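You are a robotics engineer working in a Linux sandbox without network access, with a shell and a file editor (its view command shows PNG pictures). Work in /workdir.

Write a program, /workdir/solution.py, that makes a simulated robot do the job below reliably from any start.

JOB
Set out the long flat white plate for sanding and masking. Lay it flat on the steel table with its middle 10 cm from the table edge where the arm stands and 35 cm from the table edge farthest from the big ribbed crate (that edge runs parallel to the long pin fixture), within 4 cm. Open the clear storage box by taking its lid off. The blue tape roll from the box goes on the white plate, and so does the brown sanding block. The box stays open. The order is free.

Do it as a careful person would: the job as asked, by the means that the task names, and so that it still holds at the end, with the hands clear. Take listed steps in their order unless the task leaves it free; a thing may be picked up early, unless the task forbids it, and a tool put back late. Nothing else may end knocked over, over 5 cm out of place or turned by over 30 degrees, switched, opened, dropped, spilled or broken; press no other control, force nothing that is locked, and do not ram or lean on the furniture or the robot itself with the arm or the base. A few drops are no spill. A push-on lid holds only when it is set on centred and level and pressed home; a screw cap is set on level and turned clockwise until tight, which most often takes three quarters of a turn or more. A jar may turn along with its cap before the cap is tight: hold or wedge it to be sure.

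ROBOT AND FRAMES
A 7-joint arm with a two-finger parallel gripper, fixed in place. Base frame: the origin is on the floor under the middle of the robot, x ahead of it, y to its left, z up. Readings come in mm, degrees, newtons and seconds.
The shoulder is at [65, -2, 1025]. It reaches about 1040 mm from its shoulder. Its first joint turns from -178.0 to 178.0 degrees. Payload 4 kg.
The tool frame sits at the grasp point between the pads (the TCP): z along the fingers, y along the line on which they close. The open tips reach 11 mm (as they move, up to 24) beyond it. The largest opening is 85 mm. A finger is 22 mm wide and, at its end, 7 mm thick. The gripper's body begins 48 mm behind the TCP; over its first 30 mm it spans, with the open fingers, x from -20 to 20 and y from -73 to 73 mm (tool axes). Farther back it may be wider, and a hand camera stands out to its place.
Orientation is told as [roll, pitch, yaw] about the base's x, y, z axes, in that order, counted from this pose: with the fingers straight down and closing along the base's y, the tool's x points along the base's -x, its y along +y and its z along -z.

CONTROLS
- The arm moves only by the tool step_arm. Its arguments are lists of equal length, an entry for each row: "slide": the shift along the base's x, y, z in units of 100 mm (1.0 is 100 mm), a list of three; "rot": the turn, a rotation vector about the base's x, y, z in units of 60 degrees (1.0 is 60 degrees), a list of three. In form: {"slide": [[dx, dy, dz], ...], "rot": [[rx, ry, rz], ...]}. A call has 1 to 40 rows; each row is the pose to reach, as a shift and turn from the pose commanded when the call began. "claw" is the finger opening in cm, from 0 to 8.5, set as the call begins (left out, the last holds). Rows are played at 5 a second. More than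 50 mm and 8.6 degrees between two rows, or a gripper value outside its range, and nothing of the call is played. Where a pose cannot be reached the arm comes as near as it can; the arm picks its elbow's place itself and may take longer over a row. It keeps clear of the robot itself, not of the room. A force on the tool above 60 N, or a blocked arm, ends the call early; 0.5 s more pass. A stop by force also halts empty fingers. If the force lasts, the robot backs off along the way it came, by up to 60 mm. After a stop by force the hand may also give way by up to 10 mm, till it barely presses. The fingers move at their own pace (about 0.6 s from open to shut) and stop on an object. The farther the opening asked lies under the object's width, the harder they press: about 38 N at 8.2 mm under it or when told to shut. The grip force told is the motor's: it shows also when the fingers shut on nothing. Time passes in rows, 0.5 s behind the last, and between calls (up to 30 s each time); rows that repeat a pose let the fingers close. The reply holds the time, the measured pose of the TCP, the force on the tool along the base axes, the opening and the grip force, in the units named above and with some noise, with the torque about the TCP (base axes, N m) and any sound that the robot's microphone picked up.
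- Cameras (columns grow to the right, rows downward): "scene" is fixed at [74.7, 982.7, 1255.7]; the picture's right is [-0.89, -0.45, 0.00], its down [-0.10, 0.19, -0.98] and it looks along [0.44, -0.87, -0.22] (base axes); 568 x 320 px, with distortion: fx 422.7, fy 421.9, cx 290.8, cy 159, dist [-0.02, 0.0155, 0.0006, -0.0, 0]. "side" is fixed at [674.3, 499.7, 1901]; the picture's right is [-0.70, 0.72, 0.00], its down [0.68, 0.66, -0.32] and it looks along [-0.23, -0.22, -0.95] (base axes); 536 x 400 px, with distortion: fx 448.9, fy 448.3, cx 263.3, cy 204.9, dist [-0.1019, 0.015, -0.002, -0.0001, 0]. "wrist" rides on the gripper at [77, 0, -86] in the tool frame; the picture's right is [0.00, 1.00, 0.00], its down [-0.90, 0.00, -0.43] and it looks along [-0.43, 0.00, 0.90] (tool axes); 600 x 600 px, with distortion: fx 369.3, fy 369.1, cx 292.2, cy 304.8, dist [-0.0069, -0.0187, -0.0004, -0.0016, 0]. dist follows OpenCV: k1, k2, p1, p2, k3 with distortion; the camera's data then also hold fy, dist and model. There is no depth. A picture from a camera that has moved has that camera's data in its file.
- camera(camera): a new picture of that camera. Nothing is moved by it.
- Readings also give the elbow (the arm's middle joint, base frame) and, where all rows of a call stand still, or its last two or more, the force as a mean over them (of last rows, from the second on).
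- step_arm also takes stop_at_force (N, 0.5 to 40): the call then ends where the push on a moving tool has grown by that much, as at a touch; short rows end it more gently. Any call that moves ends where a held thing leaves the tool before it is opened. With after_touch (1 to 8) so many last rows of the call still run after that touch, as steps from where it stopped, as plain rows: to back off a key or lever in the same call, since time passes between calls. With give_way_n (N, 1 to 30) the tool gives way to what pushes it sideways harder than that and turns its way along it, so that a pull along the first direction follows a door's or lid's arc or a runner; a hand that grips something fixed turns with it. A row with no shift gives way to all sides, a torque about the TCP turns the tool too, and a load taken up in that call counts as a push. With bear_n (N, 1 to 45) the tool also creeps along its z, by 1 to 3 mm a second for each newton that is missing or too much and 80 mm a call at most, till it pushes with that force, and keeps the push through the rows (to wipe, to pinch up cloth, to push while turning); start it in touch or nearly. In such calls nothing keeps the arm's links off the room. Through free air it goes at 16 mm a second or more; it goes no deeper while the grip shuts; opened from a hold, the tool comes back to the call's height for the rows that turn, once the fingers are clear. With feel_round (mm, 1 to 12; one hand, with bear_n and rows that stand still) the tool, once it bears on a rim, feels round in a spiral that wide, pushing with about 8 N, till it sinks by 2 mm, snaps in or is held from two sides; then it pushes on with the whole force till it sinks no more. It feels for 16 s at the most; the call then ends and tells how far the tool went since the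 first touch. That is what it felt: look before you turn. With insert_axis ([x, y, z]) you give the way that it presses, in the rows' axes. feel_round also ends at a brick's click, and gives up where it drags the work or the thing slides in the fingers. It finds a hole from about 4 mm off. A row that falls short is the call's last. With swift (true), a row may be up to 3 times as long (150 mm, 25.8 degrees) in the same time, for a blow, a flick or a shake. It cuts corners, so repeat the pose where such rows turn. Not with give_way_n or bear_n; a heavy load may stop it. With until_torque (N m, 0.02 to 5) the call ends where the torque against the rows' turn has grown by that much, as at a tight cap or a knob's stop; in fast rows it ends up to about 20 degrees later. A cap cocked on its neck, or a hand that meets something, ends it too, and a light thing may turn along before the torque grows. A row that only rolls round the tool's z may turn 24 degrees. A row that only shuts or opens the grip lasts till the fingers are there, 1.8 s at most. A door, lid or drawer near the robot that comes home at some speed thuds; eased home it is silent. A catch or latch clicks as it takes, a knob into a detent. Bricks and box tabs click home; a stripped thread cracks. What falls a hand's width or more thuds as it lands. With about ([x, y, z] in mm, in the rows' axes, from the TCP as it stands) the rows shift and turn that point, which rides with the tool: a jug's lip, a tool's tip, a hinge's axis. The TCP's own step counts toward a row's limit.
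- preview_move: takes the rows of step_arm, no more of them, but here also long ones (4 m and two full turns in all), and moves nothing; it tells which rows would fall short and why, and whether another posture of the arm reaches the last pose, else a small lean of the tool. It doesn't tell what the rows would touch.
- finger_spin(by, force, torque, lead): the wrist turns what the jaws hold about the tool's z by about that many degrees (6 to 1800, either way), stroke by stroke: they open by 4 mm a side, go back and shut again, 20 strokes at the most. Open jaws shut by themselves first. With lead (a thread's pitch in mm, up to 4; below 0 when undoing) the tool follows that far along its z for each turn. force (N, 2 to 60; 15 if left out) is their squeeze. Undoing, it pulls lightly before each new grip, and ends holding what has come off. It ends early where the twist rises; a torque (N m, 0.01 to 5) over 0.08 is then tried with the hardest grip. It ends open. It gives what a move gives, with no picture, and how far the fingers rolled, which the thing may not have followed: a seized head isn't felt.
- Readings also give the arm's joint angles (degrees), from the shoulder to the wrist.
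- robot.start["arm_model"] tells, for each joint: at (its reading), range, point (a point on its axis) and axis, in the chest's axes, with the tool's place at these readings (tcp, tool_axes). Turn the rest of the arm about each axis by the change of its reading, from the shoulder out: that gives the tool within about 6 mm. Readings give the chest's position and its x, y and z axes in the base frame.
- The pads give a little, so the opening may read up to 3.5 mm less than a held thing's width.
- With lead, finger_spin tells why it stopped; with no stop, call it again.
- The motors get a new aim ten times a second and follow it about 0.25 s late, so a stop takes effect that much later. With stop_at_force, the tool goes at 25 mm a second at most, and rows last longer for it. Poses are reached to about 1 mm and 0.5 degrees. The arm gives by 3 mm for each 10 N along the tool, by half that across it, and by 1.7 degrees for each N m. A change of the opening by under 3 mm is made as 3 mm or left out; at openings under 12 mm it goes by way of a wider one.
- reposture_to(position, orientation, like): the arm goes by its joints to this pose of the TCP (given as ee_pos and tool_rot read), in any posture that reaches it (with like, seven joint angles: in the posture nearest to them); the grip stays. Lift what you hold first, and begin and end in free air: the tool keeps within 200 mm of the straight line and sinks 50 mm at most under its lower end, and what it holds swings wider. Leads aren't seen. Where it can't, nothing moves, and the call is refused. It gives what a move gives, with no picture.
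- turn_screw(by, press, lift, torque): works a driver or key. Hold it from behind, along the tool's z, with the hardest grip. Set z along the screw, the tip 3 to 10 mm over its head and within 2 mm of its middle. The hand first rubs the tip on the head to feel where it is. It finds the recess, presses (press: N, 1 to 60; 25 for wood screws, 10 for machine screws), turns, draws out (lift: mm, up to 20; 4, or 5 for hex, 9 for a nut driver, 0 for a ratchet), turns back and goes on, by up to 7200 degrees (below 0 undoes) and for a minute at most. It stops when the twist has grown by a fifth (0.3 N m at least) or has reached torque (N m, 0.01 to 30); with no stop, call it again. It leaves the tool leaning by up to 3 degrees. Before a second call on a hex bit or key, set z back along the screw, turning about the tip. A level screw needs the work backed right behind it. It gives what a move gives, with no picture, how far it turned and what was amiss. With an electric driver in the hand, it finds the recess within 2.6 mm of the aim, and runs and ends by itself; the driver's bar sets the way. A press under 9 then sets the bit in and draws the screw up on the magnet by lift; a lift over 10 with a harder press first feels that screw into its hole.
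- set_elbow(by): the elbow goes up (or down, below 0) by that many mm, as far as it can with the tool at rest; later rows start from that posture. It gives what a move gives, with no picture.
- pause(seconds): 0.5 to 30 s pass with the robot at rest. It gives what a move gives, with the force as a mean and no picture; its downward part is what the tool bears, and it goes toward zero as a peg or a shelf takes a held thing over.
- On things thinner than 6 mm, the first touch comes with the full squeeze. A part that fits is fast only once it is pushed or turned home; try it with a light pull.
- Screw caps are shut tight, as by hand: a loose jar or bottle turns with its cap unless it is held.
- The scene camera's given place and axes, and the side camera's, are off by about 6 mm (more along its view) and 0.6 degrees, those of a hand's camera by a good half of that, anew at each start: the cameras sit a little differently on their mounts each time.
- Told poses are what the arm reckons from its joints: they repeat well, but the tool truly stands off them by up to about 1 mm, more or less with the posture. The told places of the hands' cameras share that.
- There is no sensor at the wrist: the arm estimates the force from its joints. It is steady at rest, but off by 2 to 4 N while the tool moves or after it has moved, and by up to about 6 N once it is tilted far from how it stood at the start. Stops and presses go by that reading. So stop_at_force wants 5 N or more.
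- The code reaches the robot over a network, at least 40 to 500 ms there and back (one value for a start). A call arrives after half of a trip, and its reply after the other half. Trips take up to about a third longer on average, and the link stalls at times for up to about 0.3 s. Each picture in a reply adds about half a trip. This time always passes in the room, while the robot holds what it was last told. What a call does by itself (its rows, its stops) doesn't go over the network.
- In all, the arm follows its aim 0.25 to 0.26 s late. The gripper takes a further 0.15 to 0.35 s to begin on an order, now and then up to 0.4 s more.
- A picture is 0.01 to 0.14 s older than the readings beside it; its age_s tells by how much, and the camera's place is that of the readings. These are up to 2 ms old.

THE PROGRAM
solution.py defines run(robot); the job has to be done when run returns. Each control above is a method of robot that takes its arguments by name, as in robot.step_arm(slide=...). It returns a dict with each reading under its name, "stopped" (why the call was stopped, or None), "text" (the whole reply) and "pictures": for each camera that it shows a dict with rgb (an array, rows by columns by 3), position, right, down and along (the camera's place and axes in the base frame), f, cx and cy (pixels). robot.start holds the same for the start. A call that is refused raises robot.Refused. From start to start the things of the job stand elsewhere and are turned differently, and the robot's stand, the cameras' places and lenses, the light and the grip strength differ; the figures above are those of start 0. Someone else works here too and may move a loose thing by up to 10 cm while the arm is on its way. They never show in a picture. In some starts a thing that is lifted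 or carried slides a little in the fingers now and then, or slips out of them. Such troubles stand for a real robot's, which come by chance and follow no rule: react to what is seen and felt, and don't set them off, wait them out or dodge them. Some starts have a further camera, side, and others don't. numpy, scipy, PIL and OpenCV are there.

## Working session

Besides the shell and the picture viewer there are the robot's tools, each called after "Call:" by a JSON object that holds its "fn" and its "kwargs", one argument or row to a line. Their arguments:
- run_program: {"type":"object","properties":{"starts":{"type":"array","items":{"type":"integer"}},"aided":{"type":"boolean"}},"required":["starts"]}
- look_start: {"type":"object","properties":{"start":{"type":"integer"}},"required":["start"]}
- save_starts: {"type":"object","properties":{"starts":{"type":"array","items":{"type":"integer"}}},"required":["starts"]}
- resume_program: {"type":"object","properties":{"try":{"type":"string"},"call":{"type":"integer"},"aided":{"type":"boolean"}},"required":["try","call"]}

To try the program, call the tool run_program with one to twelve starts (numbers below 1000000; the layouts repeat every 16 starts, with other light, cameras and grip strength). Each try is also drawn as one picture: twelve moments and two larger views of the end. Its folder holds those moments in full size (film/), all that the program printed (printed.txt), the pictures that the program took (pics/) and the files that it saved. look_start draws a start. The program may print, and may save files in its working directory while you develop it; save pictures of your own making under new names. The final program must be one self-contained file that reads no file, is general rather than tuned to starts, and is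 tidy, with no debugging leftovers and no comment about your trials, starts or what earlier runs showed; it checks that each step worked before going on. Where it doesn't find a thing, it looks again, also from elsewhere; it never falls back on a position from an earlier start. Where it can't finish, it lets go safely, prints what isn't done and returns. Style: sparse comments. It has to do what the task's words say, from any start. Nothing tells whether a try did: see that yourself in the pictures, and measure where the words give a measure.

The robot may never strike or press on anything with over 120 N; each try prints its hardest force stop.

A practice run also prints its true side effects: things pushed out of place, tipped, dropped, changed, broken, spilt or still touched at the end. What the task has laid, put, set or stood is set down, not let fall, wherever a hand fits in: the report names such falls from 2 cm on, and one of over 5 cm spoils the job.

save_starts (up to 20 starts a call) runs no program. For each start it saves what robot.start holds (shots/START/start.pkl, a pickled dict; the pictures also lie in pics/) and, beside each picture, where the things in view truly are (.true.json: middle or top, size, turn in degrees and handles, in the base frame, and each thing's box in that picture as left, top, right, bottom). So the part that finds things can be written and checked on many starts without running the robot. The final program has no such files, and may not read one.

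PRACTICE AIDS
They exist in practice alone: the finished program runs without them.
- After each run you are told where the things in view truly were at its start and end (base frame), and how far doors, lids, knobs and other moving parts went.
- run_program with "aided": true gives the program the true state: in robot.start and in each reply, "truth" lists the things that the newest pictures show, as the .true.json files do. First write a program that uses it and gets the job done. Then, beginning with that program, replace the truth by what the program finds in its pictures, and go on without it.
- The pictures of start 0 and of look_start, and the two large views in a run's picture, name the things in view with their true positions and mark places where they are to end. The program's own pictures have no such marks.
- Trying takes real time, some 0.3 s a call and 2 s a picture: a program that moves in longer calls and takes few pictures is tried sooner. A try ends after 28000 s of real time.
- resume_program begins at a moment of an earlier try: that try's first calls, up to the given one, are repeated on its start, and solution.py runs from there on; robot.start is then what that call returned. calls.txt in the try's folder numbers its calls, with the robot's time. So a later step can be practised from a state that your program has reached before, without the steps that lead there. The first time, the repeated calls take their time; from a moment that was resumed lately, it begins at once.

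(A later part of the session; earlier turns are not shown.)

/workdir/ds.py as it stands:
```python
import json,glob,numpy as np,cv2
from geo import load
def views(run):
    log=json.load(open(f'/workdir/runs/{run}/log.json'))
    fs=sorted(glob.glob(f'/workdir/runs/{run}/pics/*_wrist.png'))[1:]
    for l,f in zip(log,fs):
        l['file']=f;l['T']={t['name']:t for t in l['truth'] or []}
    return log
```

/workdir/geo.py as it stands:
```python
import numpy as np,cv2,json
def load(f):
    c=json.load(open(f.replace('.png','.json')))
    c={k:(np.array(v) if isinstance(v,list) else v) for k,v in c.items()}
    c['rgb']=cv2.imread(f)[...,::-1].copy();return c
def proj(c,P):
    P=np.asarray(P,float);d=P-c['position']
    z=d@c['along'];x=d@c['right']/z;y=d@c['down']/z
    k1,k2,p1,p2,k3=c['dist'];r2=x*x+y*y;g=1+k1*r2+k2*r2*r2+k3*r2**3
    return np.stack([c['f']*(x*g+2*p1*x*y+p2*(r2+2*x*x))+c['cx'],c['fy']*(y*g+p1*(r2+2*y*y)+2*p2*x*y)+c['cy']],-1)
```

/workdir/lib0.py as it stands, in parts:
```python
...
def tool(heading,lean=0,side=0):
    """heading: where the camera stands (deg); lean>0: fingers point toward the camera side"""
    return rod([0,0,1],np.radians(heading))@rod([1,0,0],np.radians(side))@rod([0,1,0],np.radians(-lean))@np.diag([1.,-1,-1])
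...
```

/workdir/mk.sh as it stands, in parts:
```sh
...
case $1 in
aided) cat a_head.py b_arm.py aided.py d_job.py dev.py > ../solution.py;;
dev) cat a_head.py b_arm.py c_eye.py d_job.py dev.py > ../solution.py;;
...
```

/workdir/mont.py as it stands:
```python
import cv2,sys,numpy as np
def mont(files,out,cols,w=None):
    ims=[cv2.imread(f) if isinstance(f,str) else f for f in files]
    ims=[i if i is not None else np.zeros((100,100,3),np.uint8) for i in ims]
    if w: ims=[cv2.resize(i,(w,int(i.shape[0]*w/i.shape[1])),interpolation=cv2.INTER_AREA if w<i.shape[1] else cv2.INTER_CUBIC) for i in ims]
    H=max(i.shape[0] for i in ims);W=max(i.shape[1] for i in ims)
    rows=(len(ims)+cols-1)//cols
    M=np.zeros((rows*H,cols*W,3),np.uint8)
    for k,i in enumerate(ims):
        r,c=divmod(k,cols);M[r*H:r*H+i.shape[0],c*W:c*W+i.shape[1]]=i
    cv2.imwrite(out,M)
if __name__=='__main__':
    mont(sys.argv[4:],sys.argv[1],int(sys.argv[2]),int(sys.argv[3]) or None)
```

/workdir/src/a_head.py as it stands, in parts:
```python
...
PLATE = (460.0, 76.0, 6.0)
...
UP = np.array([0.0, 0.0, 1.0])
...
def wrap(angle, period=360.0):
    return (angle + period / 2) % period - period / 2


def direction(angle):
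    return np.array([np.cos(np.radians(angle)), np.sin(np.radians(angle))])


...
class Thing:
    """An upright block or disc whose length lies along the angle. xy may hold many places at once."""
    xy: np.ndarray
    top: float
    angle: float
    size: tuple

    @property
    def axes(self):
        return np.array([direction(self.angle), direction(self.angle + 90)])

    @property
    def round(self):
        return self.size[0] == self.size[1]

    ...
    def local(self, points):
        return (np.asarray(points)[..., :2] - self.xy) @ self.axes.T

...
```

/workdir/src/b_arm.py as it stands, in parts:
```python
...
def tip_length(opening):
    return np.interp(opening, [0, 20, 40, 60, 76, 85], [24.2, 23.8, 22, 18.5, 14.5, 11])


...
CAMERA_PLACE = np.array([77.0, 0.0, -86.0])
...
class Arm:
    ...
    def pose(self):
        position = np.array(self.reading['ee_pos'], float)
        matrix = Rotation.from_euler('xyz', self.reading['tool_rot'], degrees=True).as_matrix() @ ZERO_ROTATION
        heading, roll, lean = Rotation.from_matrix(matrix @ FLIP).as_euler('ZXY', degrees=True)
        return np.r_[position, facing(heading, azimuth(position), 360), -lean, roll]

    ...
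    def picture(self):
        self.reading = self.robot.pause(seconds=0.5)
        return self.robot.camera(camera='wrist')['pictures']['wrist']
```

View /workdir/v/a.png

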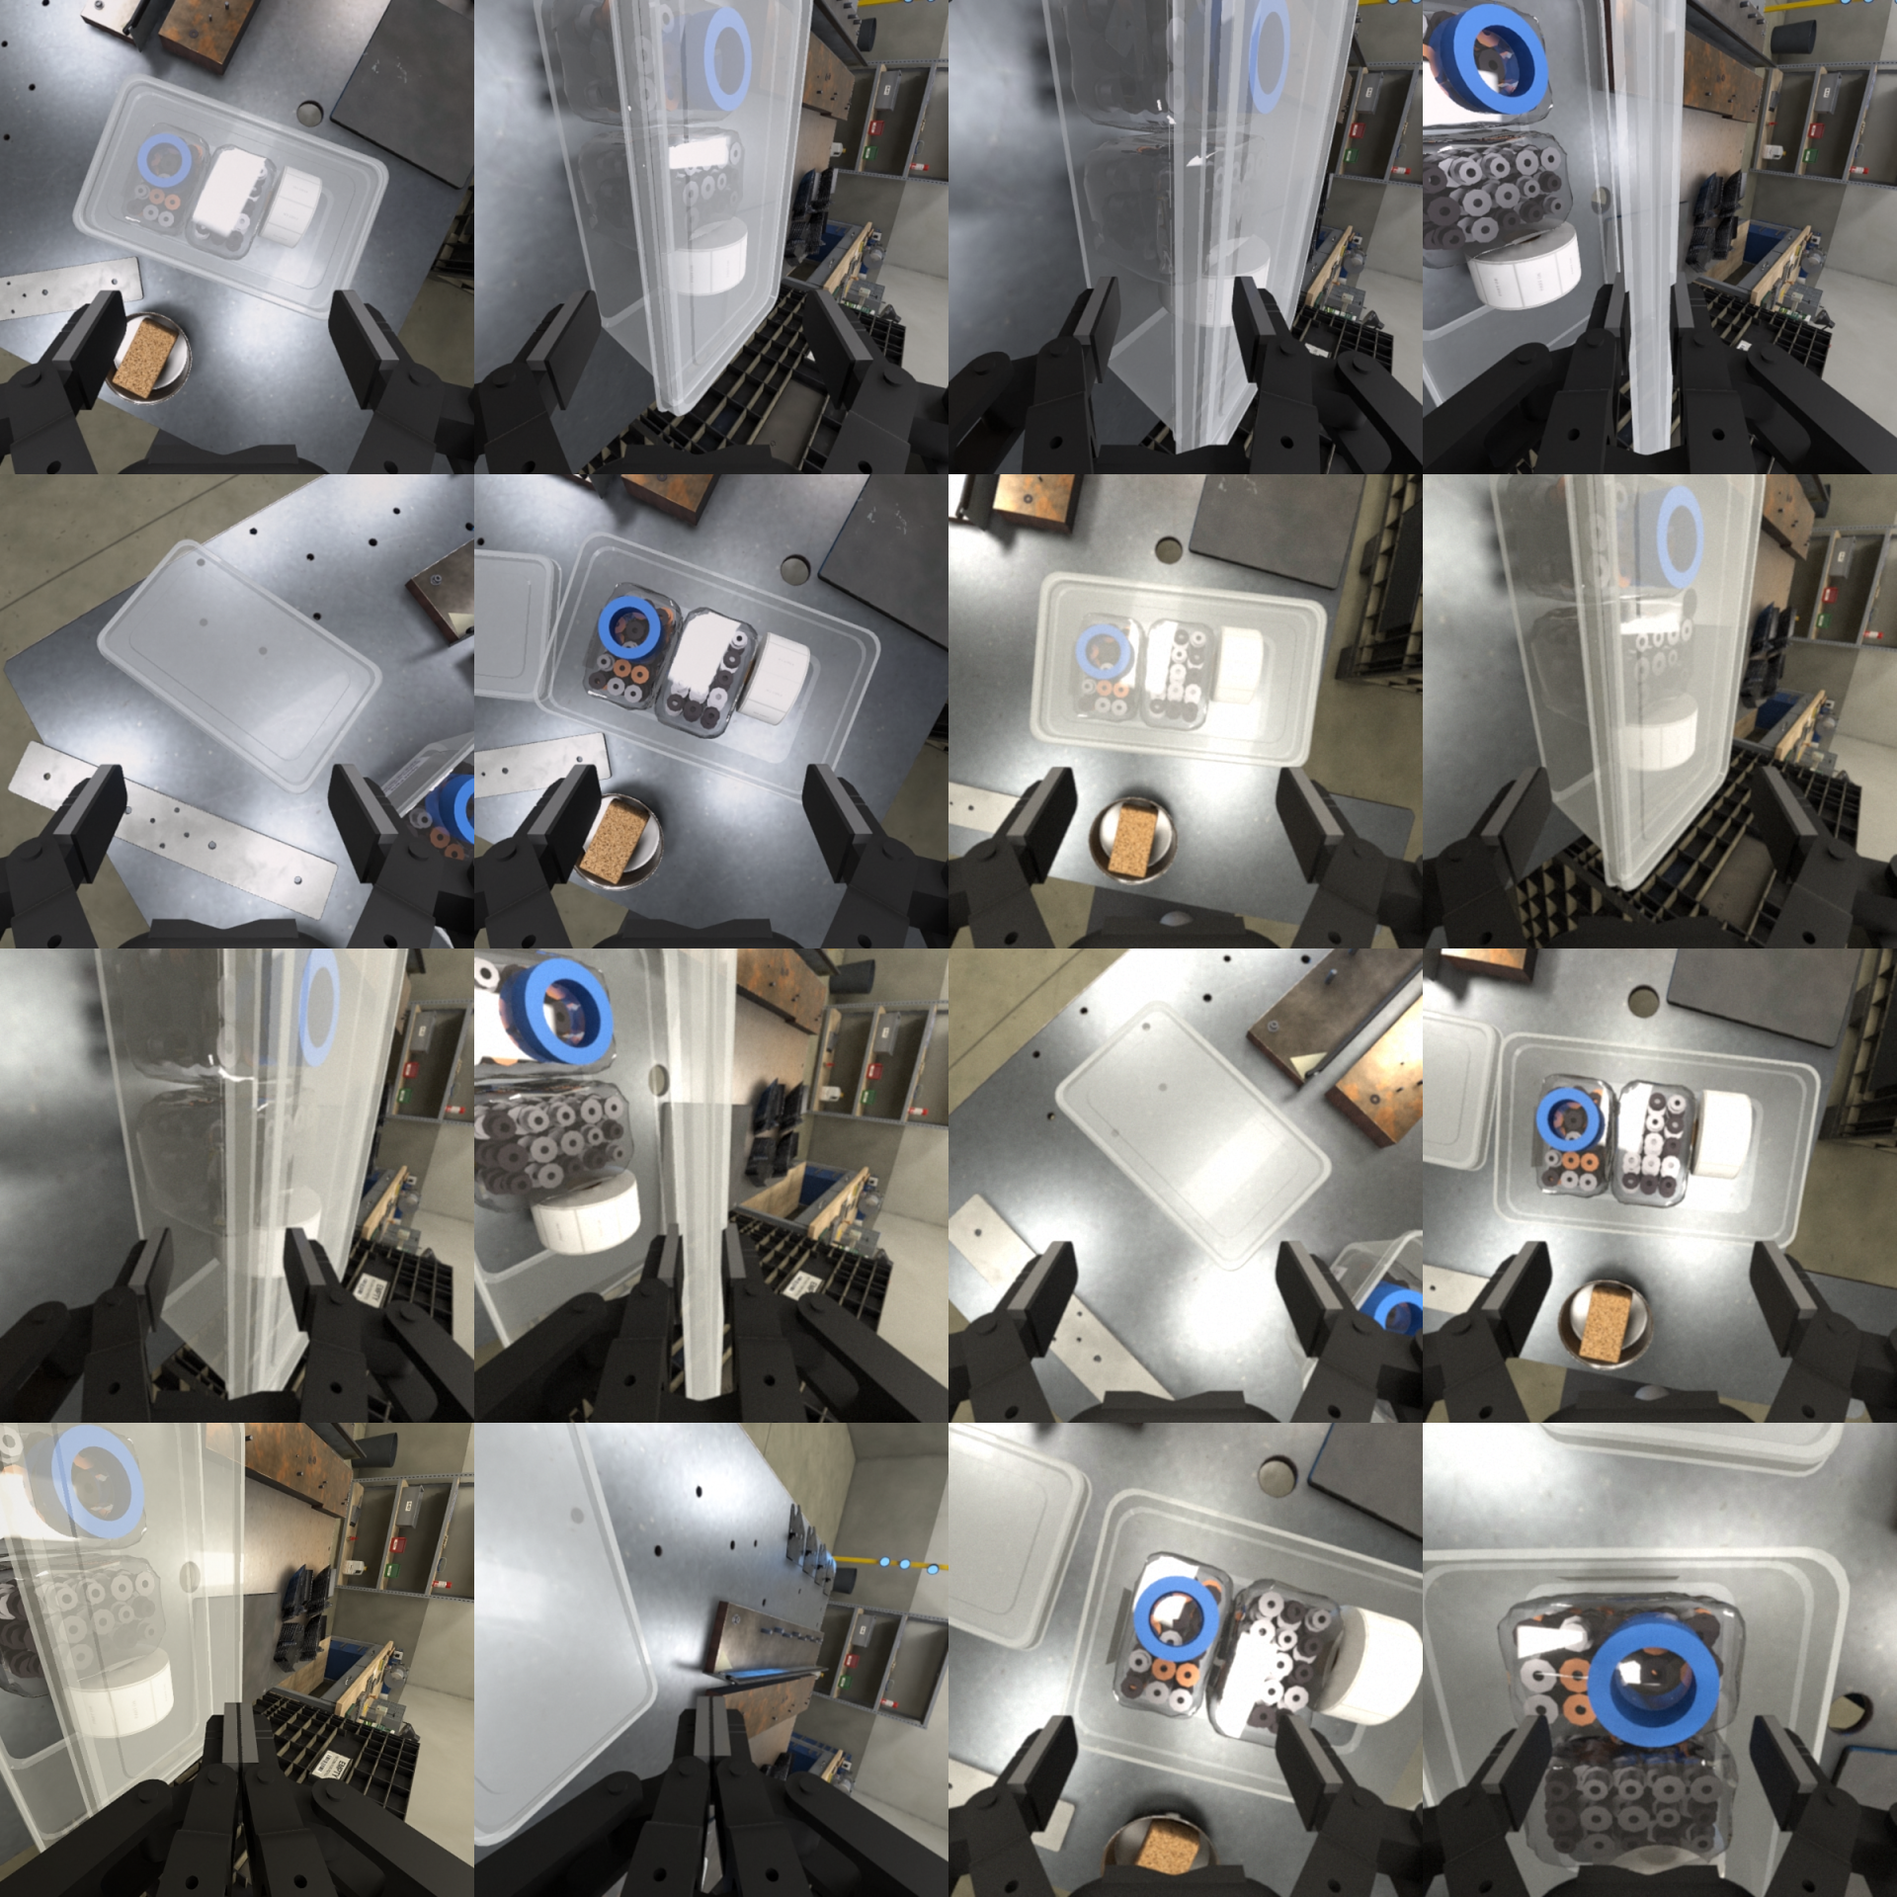

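```bash
cd /workdir/src && python3 - <<'E'
s=open('a_head.py').read()
s=s.replace('''    """An upright block or disc whose length lies along the angle. xy may hold many places at once."""
    xy: np.ndarray
    top: float
    angle: float
    size: tuple
''','''    """A block or disc, placed by the middle of its top. Its length lies along the angle."""
    xy: np.ndarray
    top: float
    angle: float
    size: tuple
    slope: float = 0.0
    bank: float = 0.0

    @property
    def centre(self):
        return np.r_[self.xy, self.top]

    @property
    def frame(self):
        return Rotation.from_euler('ZYX', [self.angle, -self.slope, self.bank], degrees=True).as_matrix()
''')
open('a_head.py','w').write(s)
E
cat > c_eye.py <<'E'
CAMERA_AXES = np.array([[0, 1, 0], [-0.904, 0, -0.4276], [-0.4276, 0, 0.904]])  # right, down, along
# Edges of the open right pad in the tool frame: start, end, and the way from dark to light.
PAD_EDGES = (((11, 44.3, -25), (11, 44.3, 3), (0, 1, 0)),
             ((11, 49.5, -25), (11, 49.5, -4), (0, -1, 0)),
             ((11, 45.0, -26.5), (11, 48.8, -26.5), (0, 0, 1)),
             ((-11, 42.5, -24), (-11, 42.5, 3), (-1, 0, 0)),
             ((-6, 42.5, 11), (6, 42.5, 11), (0, 0, 1)))
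CELL = 4.0
AREA = np.array([[120.0, -360.0], [1120.0, 1120.0]])


def sample(image, pixels):
    return map_coordinates(image, [pixels[..., 1], pixels[..., 0]], order=1, mode='constant')


def blurred(image, sigma):
    return cv2.GaussianBlur(image, (0, 0), sigma)


def edge_field(image):
    """Edge strength from 0 to 1, as a complex number whose phase is twice the gradient's direction."""
    across, down = (cv2.Sobel(image, cv2.CV_32F, *order, scale=1 / 8) for order in ((1, 0), (0, 1)))
    power = (across ** 2 + down ** 2).mean(axis=2) + 9
    return np.dstack([(across ** 2 - down ** 2).mean(axis=2) / power, 2 * (across * down).mean(axis=2) / power])


def as_complex(field):
    return np.ascontiguousarray(field, np.float32).view(np.complex64)[..., 0]


class View:
    """An undistorted picture of the hand camera, with the camera's place corrected by how it sits on its mount."""

    def __init__(self, picture, opening):
        self.lens = np.array([[picture['f'], 0, picture['cx']], [0, picture.get('fy', picture['f']), picture['cy']],
                              [0, 0, 1]])
        rgb = np.asarray(picture['rgb'], np.float32)
        self.shape = rgb.shape[:2]
        maps = cv2.initUndistortRectifyMap(self.lens, np.array(picture.get('dist', [0.0] * 5), float), None, self.lens,
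                                           self.shape[::-1], cv2.CV_32FC1)
        self.rgb = blurred(cv2.remap(rgb, *maps, cv2.INTER_LINEAR, borderMode=cv2.BORDER_REPLICATE), 0.7)
        told = np.array([picture[name] for name in ('right', 'down', 'along')], float)
        self.tool = told.T @ CAMERA_AXES
        self.tcp = np.array(picture['position']) - self.tool @ CAMERA_PLACE
        self.opening = opening
        self.fields = {}

    def mount(self, error):
        self.origin = self.tcp + self.tool @ (CAMERA_PLACE + error[:3])
        self.axes = CAMERA_AXES @ Rotation.from_rotvec(error[3:], degrees=True).as_matrix().T @ self.tool.T

    def project(self, points):
        image = (np.asarray(points) - self.origin) @ (self.lens @ self.axes).T
        return image[..., :2] / np.maximum(image[..., 2:], 1)

    def project_tool(self, points):
        return self.project(self.tcp + np.asarray(points) @ self.tool.T)

    def mask_hand(self):
        self.free = np.zeros(self.shape, np.float32)
        self.free[3:-3, 3:-3] = 1
        half, tip = self.opening / 2, tip_length(self.opening)
        parts = [[(x, side * y, z) for x in (-width, width) for y, z in corners] for side in (-1, 1)
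                 for width, corners in ((12, [(half - 1, tip + 1), (half + 11, tip + 1), (half + 17, tip - 10),
                                              (half + 17, tip - 40), (half - 1, tip - 40)]),
                                        (20, [(half + 5, tip - 36), (half + 32, tip - 36), (80, -50), (80, -70),
                                              (10, -70)]))]
        for part in parts + [list(product((-38, 38), (-40, 40), (-54, -70)))]:
            cv2.fillConvexPoly(self.free, cv2.convexHull(self.project_tool(part).clip(-2e3, 2e3).astype(np.int32)), 0)

    def field(self, sigma):
        if sigma not in self.fields:
            field = edge_field(self.rgb) * self.free[..., None]
            self.fields[sigma] = as_complex(blurred(field, sigma) * np.hypot(1, sigma / 1.5))
        return self.fields[sigma]

    def support(self, points, tangents, sigma):
        """How well the picture's edges follow a model at each point, and whether the point is in view."""
        pixels = self.project(points)
        way = (self.project(points + tangents) - pixels) @ [1, 1j]
        return -(sample(self.field(sigma), pixels) * np.conj(way) / (way + 1e-9)).real, sample(self.free, pixels)

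    def flatten(self, image, z, corner, cell, shape):
        """The picture laid onto a level plane: columns follow x and rows follow y."""
        plane = np.array([[cell, 0, corner[0]], [0, cell, corner[1]], [0, 0, z]]) - np.outer(self.origin, [0, 0, 1])
        return cv2.warpPerspective(image, self.lens @ self.axes @ plane, tuple(map(int, shape)),
                                   flags=cv2.INTER_LINEAR | cv2.WARP_INVERSE_MAP)


def mount_error(views):
    """How the camera sits on its mount (shift and turn), from where the open pads appear."""
    shares = np.linspace(0, 1, 8)[:, None]
    points, tangents, lighter = (np.vstack([part, part * [1, -1, 1]]) for part in np.concatenate(
        [np.broadcast_arrays(start + shares * (np.subtract(end, start)), np.subtract(end, start) / 20, way)
         for start, end, way in PAD_EDGES], axis=1))
    grey = np.log(np.median([view.rgb.mean(axis=2) for view in views], axis=0) + 15)
    view = views[0]

    def cost(error, image, reach):
        view.mount(error * [1, 1, 1, 0.2, 0.2, 0.2])
        pixels = view.project_tool(points)
        normal = (view.project_tool(points + tangents) - pixels) @ [[0, 1], [-1, 0]]
        normal *= np.sign(((view.project_tool(points + lighter) - pixels) * normal).sum(axis=1, keepdims=True))
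        normal *= reach / np.linalg.norm(normal, axis=1, keepdims=True)
        step = sample(image, pixels + normal) - sample(image, pixels - normal)
        return -np.tanh(2 * step).mean() + 2e-4 * error[:3] @ error[:3] + 2e-3 * error[3:] @ error[3:]

    soft = blurred(grey, 2.0)
    error = min((np.r_[shift, 0, 0, 0] for shift in product(np.arange(-7.5, 8, 1.5), repeat=3)),
                key=lambda guess: cost(guess, soft, 3))
    for image, reach in ((soft, 3), (grey, 1)):
        error = minimize(cost, error, (image, reach), method='BFGS', options=dict(eps=0.05, maxiter=30)).x
    return error * [1, 1, 1, 0.2, 0.2, 0.2]


E
cd ..; cat > ev.py <<'E'
import time,pickle,os
exec(open('/workdir/src/a_head.py').read()+open('/workdir/src/b_arm.py').read()+open('/workdir/src/c_eye.py').read()+open('/workdir/src/d_job.py').read())
from ds import views as _views, load
from mont import mont
class Run:
    def __init__(s,name,n=4):
        s.name=name;s.log=_views(name);s.v={}
        vs=[View(load(l['file']),l['w']) for l in s.log[:n]]
        s.err=mount_error(vs)
    def __getitem__(s,i):
        if i not in s.v:
            l=s.log[i];v=View(load(l['file']),l['w']);v.mount(s.err);v.mask_hand();s.v[i]=v
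        return s.v[i]
    def true(s,i,name):
        for l in s.log[i::-1]+s.log[i:]:
            if name in l['T']: return l['T'][name]
def draw(view,things=(),mask=False):
    im=view.rgb[...,::-1].clip(0,255).astype(np.uint8).copy()
    if mask: im[view.free==0]=im[view.free==0]//2+[0,0,80]
    for t,col in things:
        if t is None: continue
        r=direction(np.arange(0,360,7.5)).T
        if not t.round: r=r/np.abs(r).max(1,keepdims=True)
        P=t.centre+np.c_[r*t.size[:2]/2,np.zeros(len(r))]@t.frame.T
        cv2.polylines(im,[(view.project(P).clip(-3000,3000)*8).astype(np.int32)],True,col,1,cv2.LINE_AA,3)
    return im
RUNS=['010_start0','011_start1','013_start2','011_start3','011_start4','013_start5','011_start6','011_start7','011_start8','013_start9','013_start10','013_start11','013_start12']
E
cat > t1.py <<'E'
exec(open('ev.py').read())
ims=[];E=[]
for n in RUNS:
    t=time.time();r=Run(n);E.append(r.err);print(n,r.err.round(2),'%.1f'%(time.time()-t))
    v=r[1];im=draw(v,mask=len(ims)%2)
    for a,b,_ in PAD_EDGES:
        for sg in (1,-1):
            cv2.polylines(im,[(v.project_tool(np.array([a,b])*[1,sg,1])*8).astype(np.int32)],False,(0,255,0),1,cv2.LINE_AA,3)
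    ims.append(im[330:])
print(np.mean(E,0).round(2),np.std(E,0).round(2))
r=Run(RUNS[2]);ims=ims[:4]+[draw(r[i],mask=1)[330:] for i in (6,11,12,21)]
mont(ims,'v/a.png',2,900)
E
python3 t1.py
```

```text
010_start0 [-1.59  3.58  1.8   0.07  0.02 -0.2 ] 1.7
011_start1 [-4.27  1.03  4.42 -0.13  0.04 -0.01] 1.1
013_start2 [-0.49  1.28 -0.03 -0.05 -0.02 -0.08] 1.1
011_start3 [-1.13  1.06  0.98  0.16  0.03 -0.26] 1.1
011_start4 [-0.08  0.81 -0.43  0.01 -0.   -0.03] 1.1
013_start5 [-2.72 -2.19  2.94 -0.3   0.05  0.02] 1.1
011_start6 [ 1.5   1.15 -1.67 -0.04  0.03 -0.03] 1.0
011_start7 [-3.13 -4.75  2.59 -0.41 -0.05  0.02] 1.0
011_start8 [-1.21 -0.9   1.2   0.03  0.1  -0.28] 1.2
013_start9 [ 0.42 -3.54  3.77 -0.34  0.06 -0.  ] 1.0
013_start10 [ 1.6   1.17  1.81  0.02  0.1  -0.17] 1.0
013_start11 [ 0.84 -1.17 -1.27 -0.08 -0.01 -0.04] 1.0
013_start12 [-2.8  -2.49  4.24  0.11  0.06 -0.3 ] 1.2
[-1.   -0.38  1.57 -0.07  0.03 -0.1 ] [1.78 2.26 1.94 0.17 0.04 0.12]
```

View /workdir/v/a.png

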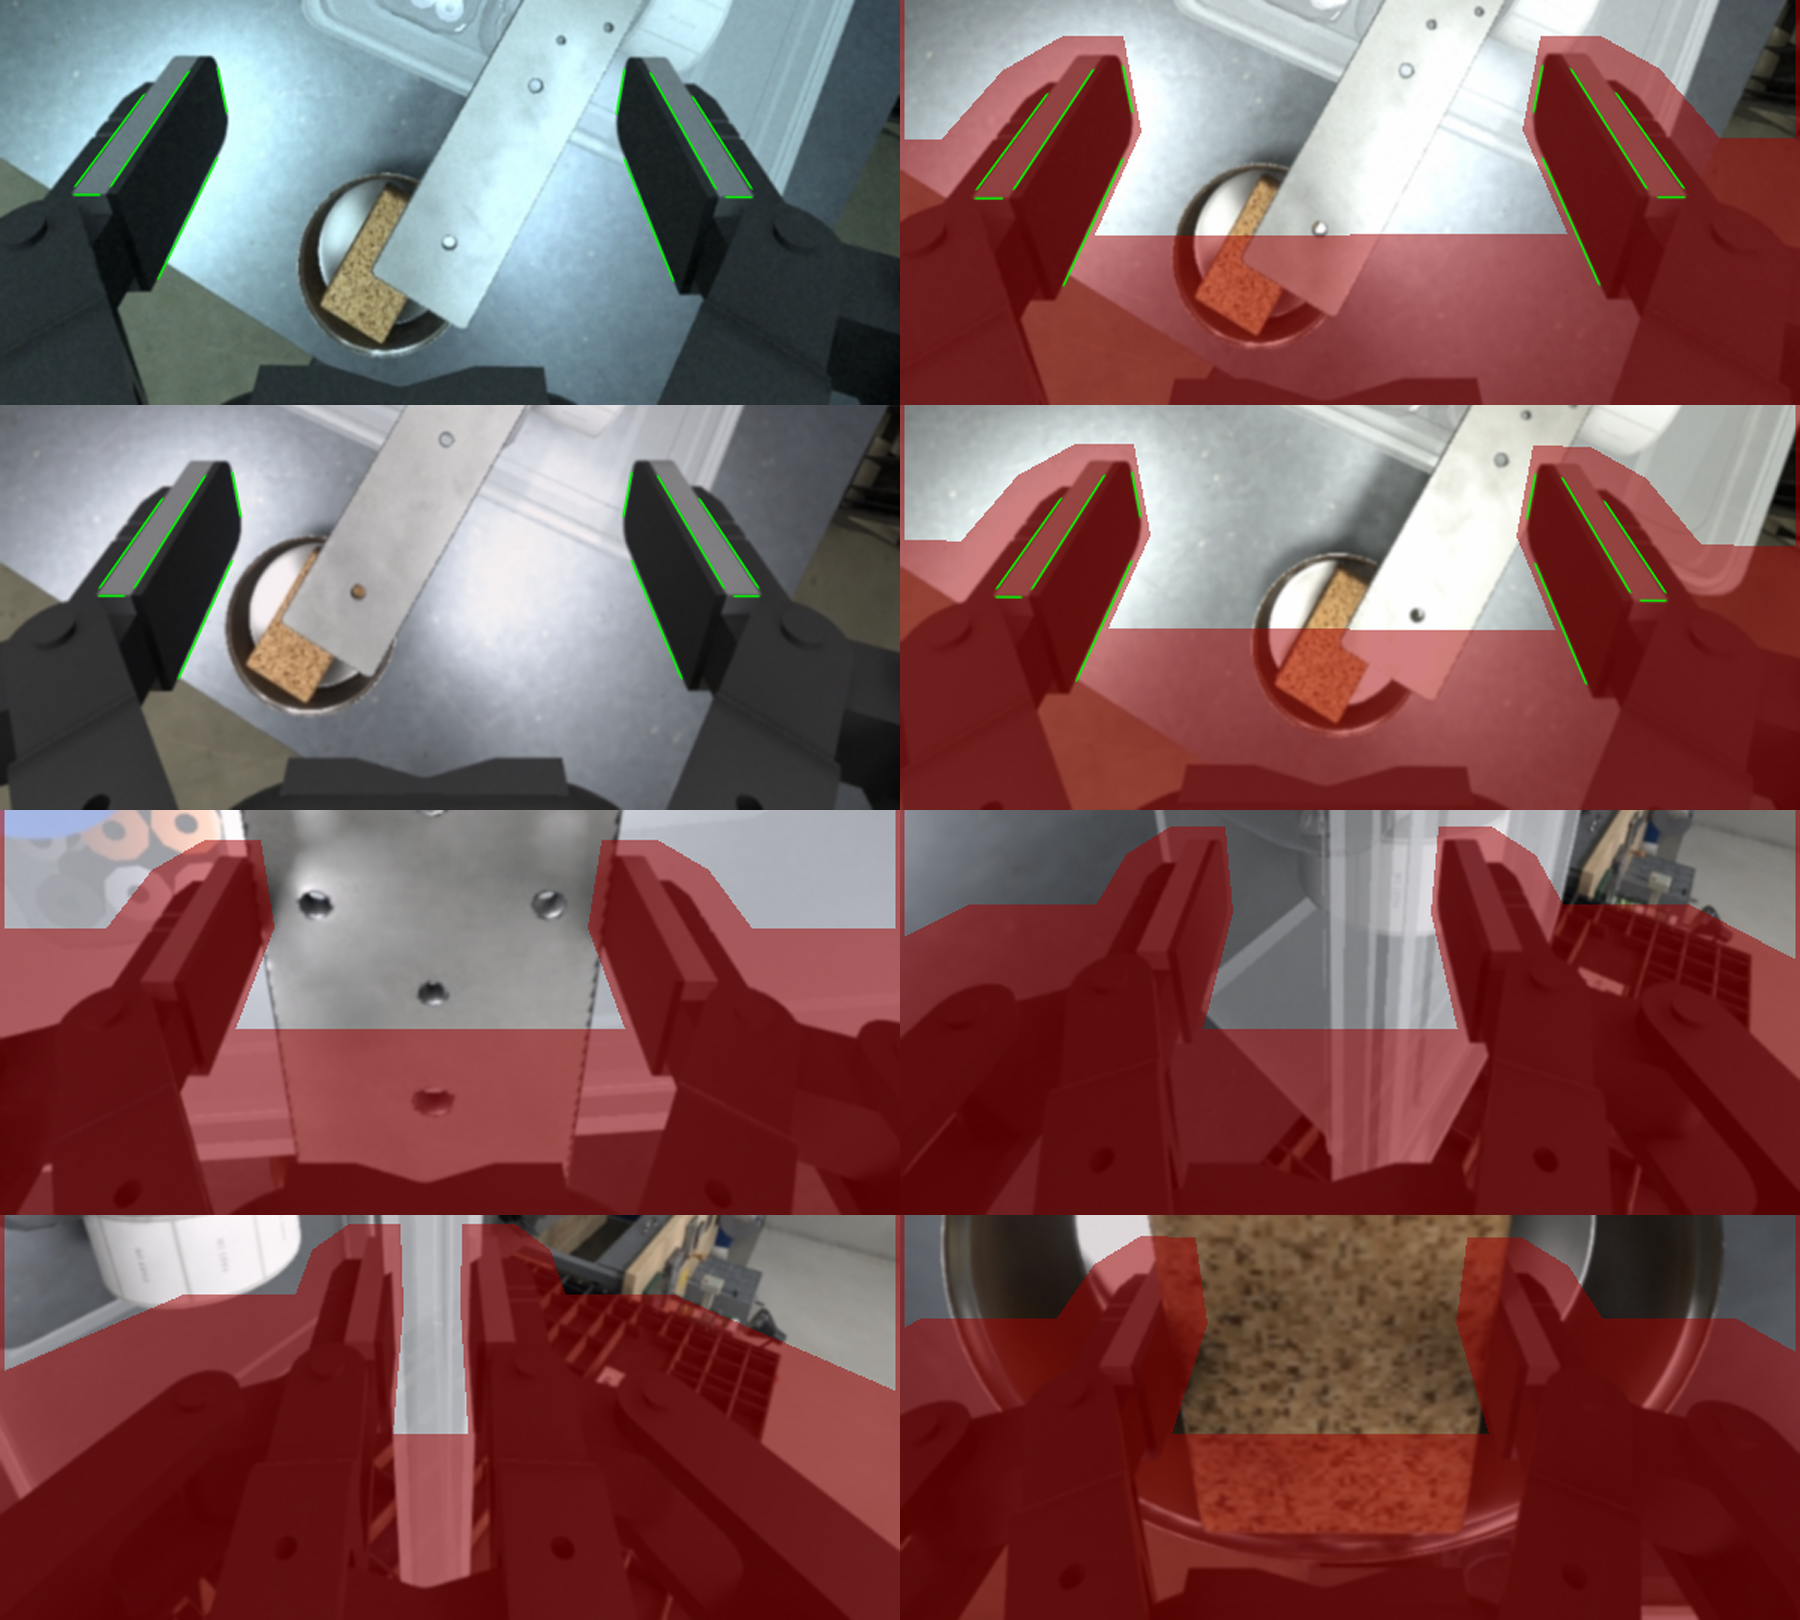

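```bash
cd /workdir/src && python3 - <<'E'
s=open('c_eye.py').read()
s=s.replace("(20, [(half + 5, tip - 36), (half + 32, tip - 36), (80, -50), (80, -70),\n                                              (10, -70)]))]","(15, [(half + 8, tip - 38), (half + 30, tip - 38), (80, -45), (80, -70),\n                                              (half - 5, -70)]))]")
s=s.replace("product((-38, 38), (-40, 40), (-54, -70))","product((-22, 22), (-40, 40), (-54, -70))")
s+='''def ring(radius, count, centre=(0, 0, 0)):
    """Points of a circle, each followed by its tangent."""
    spokes = np.c_[direction(np.arange(count) * 360 / count).T, np.zeros(count)]
    return np.c_[centre + radius * spokes, np.cross(UP, spokes)]


def rectangle(size, spacing, corner=4.0, z=0.0):
    rows = []
    for axis, side in product((0, 1), (-1, 1)):
        for place in np.linspace(-1, 1, max(4, int(size[axis] / spacing))) * (size[axis] / 2 - corner):
            row = np.zeros(6)
            row[[axis, 1 - axis, 2, 3 + axis]] = place, side * size[1 - axis] / 2, z, 1
            rows.append(row)
    return np.array(rows)


def support(thing, model, views, sigma):
    """The edge support of a placed model: its sum over the views at each point, and the count of those views."""
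    frame = thing.frame
    points, tangents = thing.centre + model[:, :3] @ frame.T, model[:, 3:] @ frame.T
    return np.sum([view.support(points, tangents, sigma) for view in views], axis=0)


def quality(thing, model, views):
    """The mean support of the part in view; a model that is mostly out of view scores low."""
    total, count = support(thing, model, views, 1.0)
    return total.sum() / max(count.sum(), 0.3 * len(model))


def fit(thing, model, views, sigmas=(4.0, 2.0, 1.0), free=3):
    """Move a thing onto the edges. The free values are x, y, angle, height, slope and bank, in that order."""
    lever = np.degrees(2 / np.array(thing.size[:2]).clip(60))

    def moved(change):
        x, y, turn, rise, slope, bank = np.r_[change, np.zeros(6 - free)]
        return replace(thing, xy=thing.xy + (x, y), angle=thing.angle + turn * lever[0], top=thing.top + 2 * rise,
                       slope=thing.slope + 2 * slope * lever[0], bank=thing.bank + 2 * bank * lever[1])

    def cost(change, sigma):
        return -support(moved(change), model, views, sigma)[0].mean() + 1e-5 * change @ change

    change = np.zeros(free)
    for sigma in sigmas:
        simplex = change + np.vstack([np.zeros(free), np.eye(free) * sigma])
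        change = minimize(cost, change, (sigma,), method='Nelder-Mead',
                          options=dict(initial_simplex=simplex, xatol=0.1 * sigma, fatol=1.0)).x
    return moved(change)


class Search:
    """Tries a model at every place of an area, on the pictures' edges as laid onto level planes."""

    def __init__(self, views, area, margin):
        self.views, self.corner, self.margin = views, area[0], int(margin / CELL) + 2
        self.cells = ((area[1] - area[0]) / CELL).astype(int)
        self.layers = {}

    def layer(self, z):
        if z not in self.layers:
            shape = self.cells + 2 * self.margin
            where = z, self.corner - CELL * (self.margin + 0.25), CELL / 2, 2 * shape
            total, count = 0, 0
            for view in self.views:
                free = cv2.erode(view.flatten(view.free, *where), np.ones((3, 3)))
                total = total + edge_field(view.flatten(view.rgb, *where)) * free[..., None]
                count = count + free
            mean = cv2.resize(total / np.maximum(count, 1)[..., None], tuple(shape), interpolation=cv2.INTER_AREA)
            self.layers[z] = as_complex(blurred(mean, 0.8))
        return self.layers[z]

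    def best(self, thing, model):
        """The best place for a thing at its given height and attitude, with its score."""
        frame = thing.frame
        points, ways = model[:, :3] @ frame.T, (model[:, 3:] @ frame.T)[:, :2] @ [1, 1j]
        heights = thing.top + np.round(points[:, 2] / 12) * 12
        total = np.zeros(self.cells[::-1], np.float32)
        for (x, y), z, way in zip(np.round(points[:, :2] / CELL).astype(int) + self.margin, heights, ways):
            part = self.layer(round(z))[y:y + self.cells[1], x:x + self.cells[0]]
            total -= (part * np.complex64(np.conj(way) / way)).real
        row, column = np.unravel_index(total.argmax(), total.shape)
        return total[row, column] / len(model), replace(thing, xy=self.corner + CELL * np.array([column, row]))


def candidates(views, guesses, model, area, count):
    """The best few distinct placings among the guessed heights and attitudes."""
    search = Search(views, area, np.linalg.norm(model[:, :3], axis=1).max())
    found = []
    for _, thing in sorted((search.best(guess, model) for guess in guesses), key=lambda hit: -hit[0]):
        if all(np.linalg.norm(thing.centre - other.centre) > 15 or abs(wrap(thing.angle - other.angle, 180)) > 7
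               for other in found):
            found.append(thing)
    return found[:count]


def around(xy, reach):
    return np.array([xy - reach, xy + reach])


PLATE_HOLES = np.vstack([ring(radius, 8, (side * x, side * y, 0)) for side in (-1, 1)
                         for x, y, radius in ((180, 0, 4.5), (50, 0, 4.5), (22, 0, 3), (0, 25, 3))])
PLATE_EDGES = np.vstack([rectangle(PLATE, 10), PLATE_HOLES])
'''
open('c_eye.py','w').write(s)
E
cd ..; cat > t2.py <<'E'
exec(open('ev.py').read())
np.set_printoptions(suppress=True,precision=2,linewidth=200)
D=[]
for n in RUNS:
    r=Run(n);out=[]
    idx=[i for i in (0,1,4,5,6,7,8) if i<len(r.log)-1]
    T={}
    for i in idx:
        t=r.true(i,'flat white plate');T[i]=Thing(np.array(t['centre'][:2]),t['centre'][2]+3,t['yaw'],PLATE)
        if i in (0,1,4,5,6): T[i].top=1041
        if i==8: T[i].top=906
        f=fit(T[i],PLATE_EDGES,[r[i]],free=4)
        if i in (1,4,5,8): out.append(np.r_[T[i].local(f.xy),f.top-T[i].top,quality(f,PLATE_HOLES,[r[i]]),quality(f,rectangle(PLATE,10),[r[i]])])
    print(n,*out)
    if len(out)==4:D.append(out)
print(np.mean(D,0),np.std(D,0))
E
python3 t2.py
```

```text
010_start0 [-3.96  0.71 -2.25  0.1   0.85] [-0.13 -0.37 -2.8   0.22  0.82] [-0.5  -0.13 -1.66  0.27  0.87] [-2.    1.08  1.05  0.22  0.82]
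011_start1 [-0.43  2.09 -3.65  0.12  0.81] [ 1.4   0.53 -1.97  0.23  0.82] [-0.69  0.62 -0.96  0.27  0.93] [ 2.31 -1.2  -2.2   0.16  0.86]
013_start2 [-2.35 -0.58 -2.61  0.15  0.8 ] [ 0.68 -1.18 -2.97  0.2   0.86] [-0.84 -0.42 -0.99  0.26  0.93] [-0.68  0.87 -1.78  0.16  0.87]
011_start3 [-0.55  2.38 -2.2   0.17  0.92] [ 0.94  1.08 -2.33  0.24  0.84] [-0.09  0.5  -0.94  0.25  0.9 ] [0.97 0.97 0.51 0.31 0.85]
011_start4 [-2.7  -2.84  3.88  0.41  0.89] [ 0.12 -0.42 -1.82  0.26  0.82] [-0.01  0.16 -0.76  0.24  0.88]
013_start5 [-3.93  0.59 -1.01  0.14  0.98] [ 1.1  -1.41 -2.94  0.22  0.86] [-0.55 -0.96 -0.46  0.25  0.91] [-1.07  0.8  -0.24  0.26  0.88]
011_start6 [-3.68  2.08 -5.47  0.24  1.01] [ 2.46 -1.   -1.82  0.22  0.85] [ 0.27 -0.12  0.09  0.24  0.93] [-1.66 -0.62 -0.29  0.23  0.9 ]
011_start7 [0.91 1.07 2.01 0.18 0.9 ] [ 1.71  0.27 -2.25  0.24  0.84] [ 1.71 -0.5  -2.58  0.21  0.92] [ 0.42  0.29 -0.31  0.23  0.86]
011_start8 [ 1.09 -0.66  2.17  0.25  0.99] [ 2.75 -0.85 -2.02  0.2   0.83] [ 0.29 -0.43  0.8   0.25  0.93] [-0.63 -1.3  -0.52  0.21  0.9 ]
013_start9 [-0.97  1.58 -2.97  0.1   0.81] [ 1.75 -0.03 -2.    0.26  0.83] [ 0.15  0.05 -0.13  0.28  0.91] [-0.24  0.28  0.82  0.27  0.84]
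013_start10 [-0.59  1.77 -1.75  0.21  0.95] [ 0.83  0.33 -2.18  0.21  0.86] [-0.36  1.01 -0.25  0.25  0.88] [0.22 0.2  0.01 0.24 0.89]
013_start11 [ 1.68 -5.21  7.73  0.48  0.8 ] [ 1.29 -0.39 -3.12  0.23  0.81] [-0.71  0.47 -1.45  0.26  0.95] [-0.47  0.33 -2.05  0.16  0.85]
013_start12 [-2.24  0.74 -1.73  0.13  0.87] [ 0.72 -0.73 -3.24  0.2   0.86] [-2.15 -0.99 -0.89  0.22  0.93] [-1.63  0.34  1.28  0.28  0.86]
[[-1.25  0.55 -0.98  0.19  0.89]
 [ 1.29 -0.31 -2.47  0.22  0.84]
 [-0.29 -0.08 -0.79  0.25  0.92]
 [-0.37  0.17 -0.31  0.23  0.86]] [[1.89 1.98 3.33 0.1  0.08]
 [0.76 0.73 0.49 0.02 0.02]
 [0.87 0.6  0.85 0.02 0.02]
 [1.17 0.77 1.13 0.05 0.02]]
```

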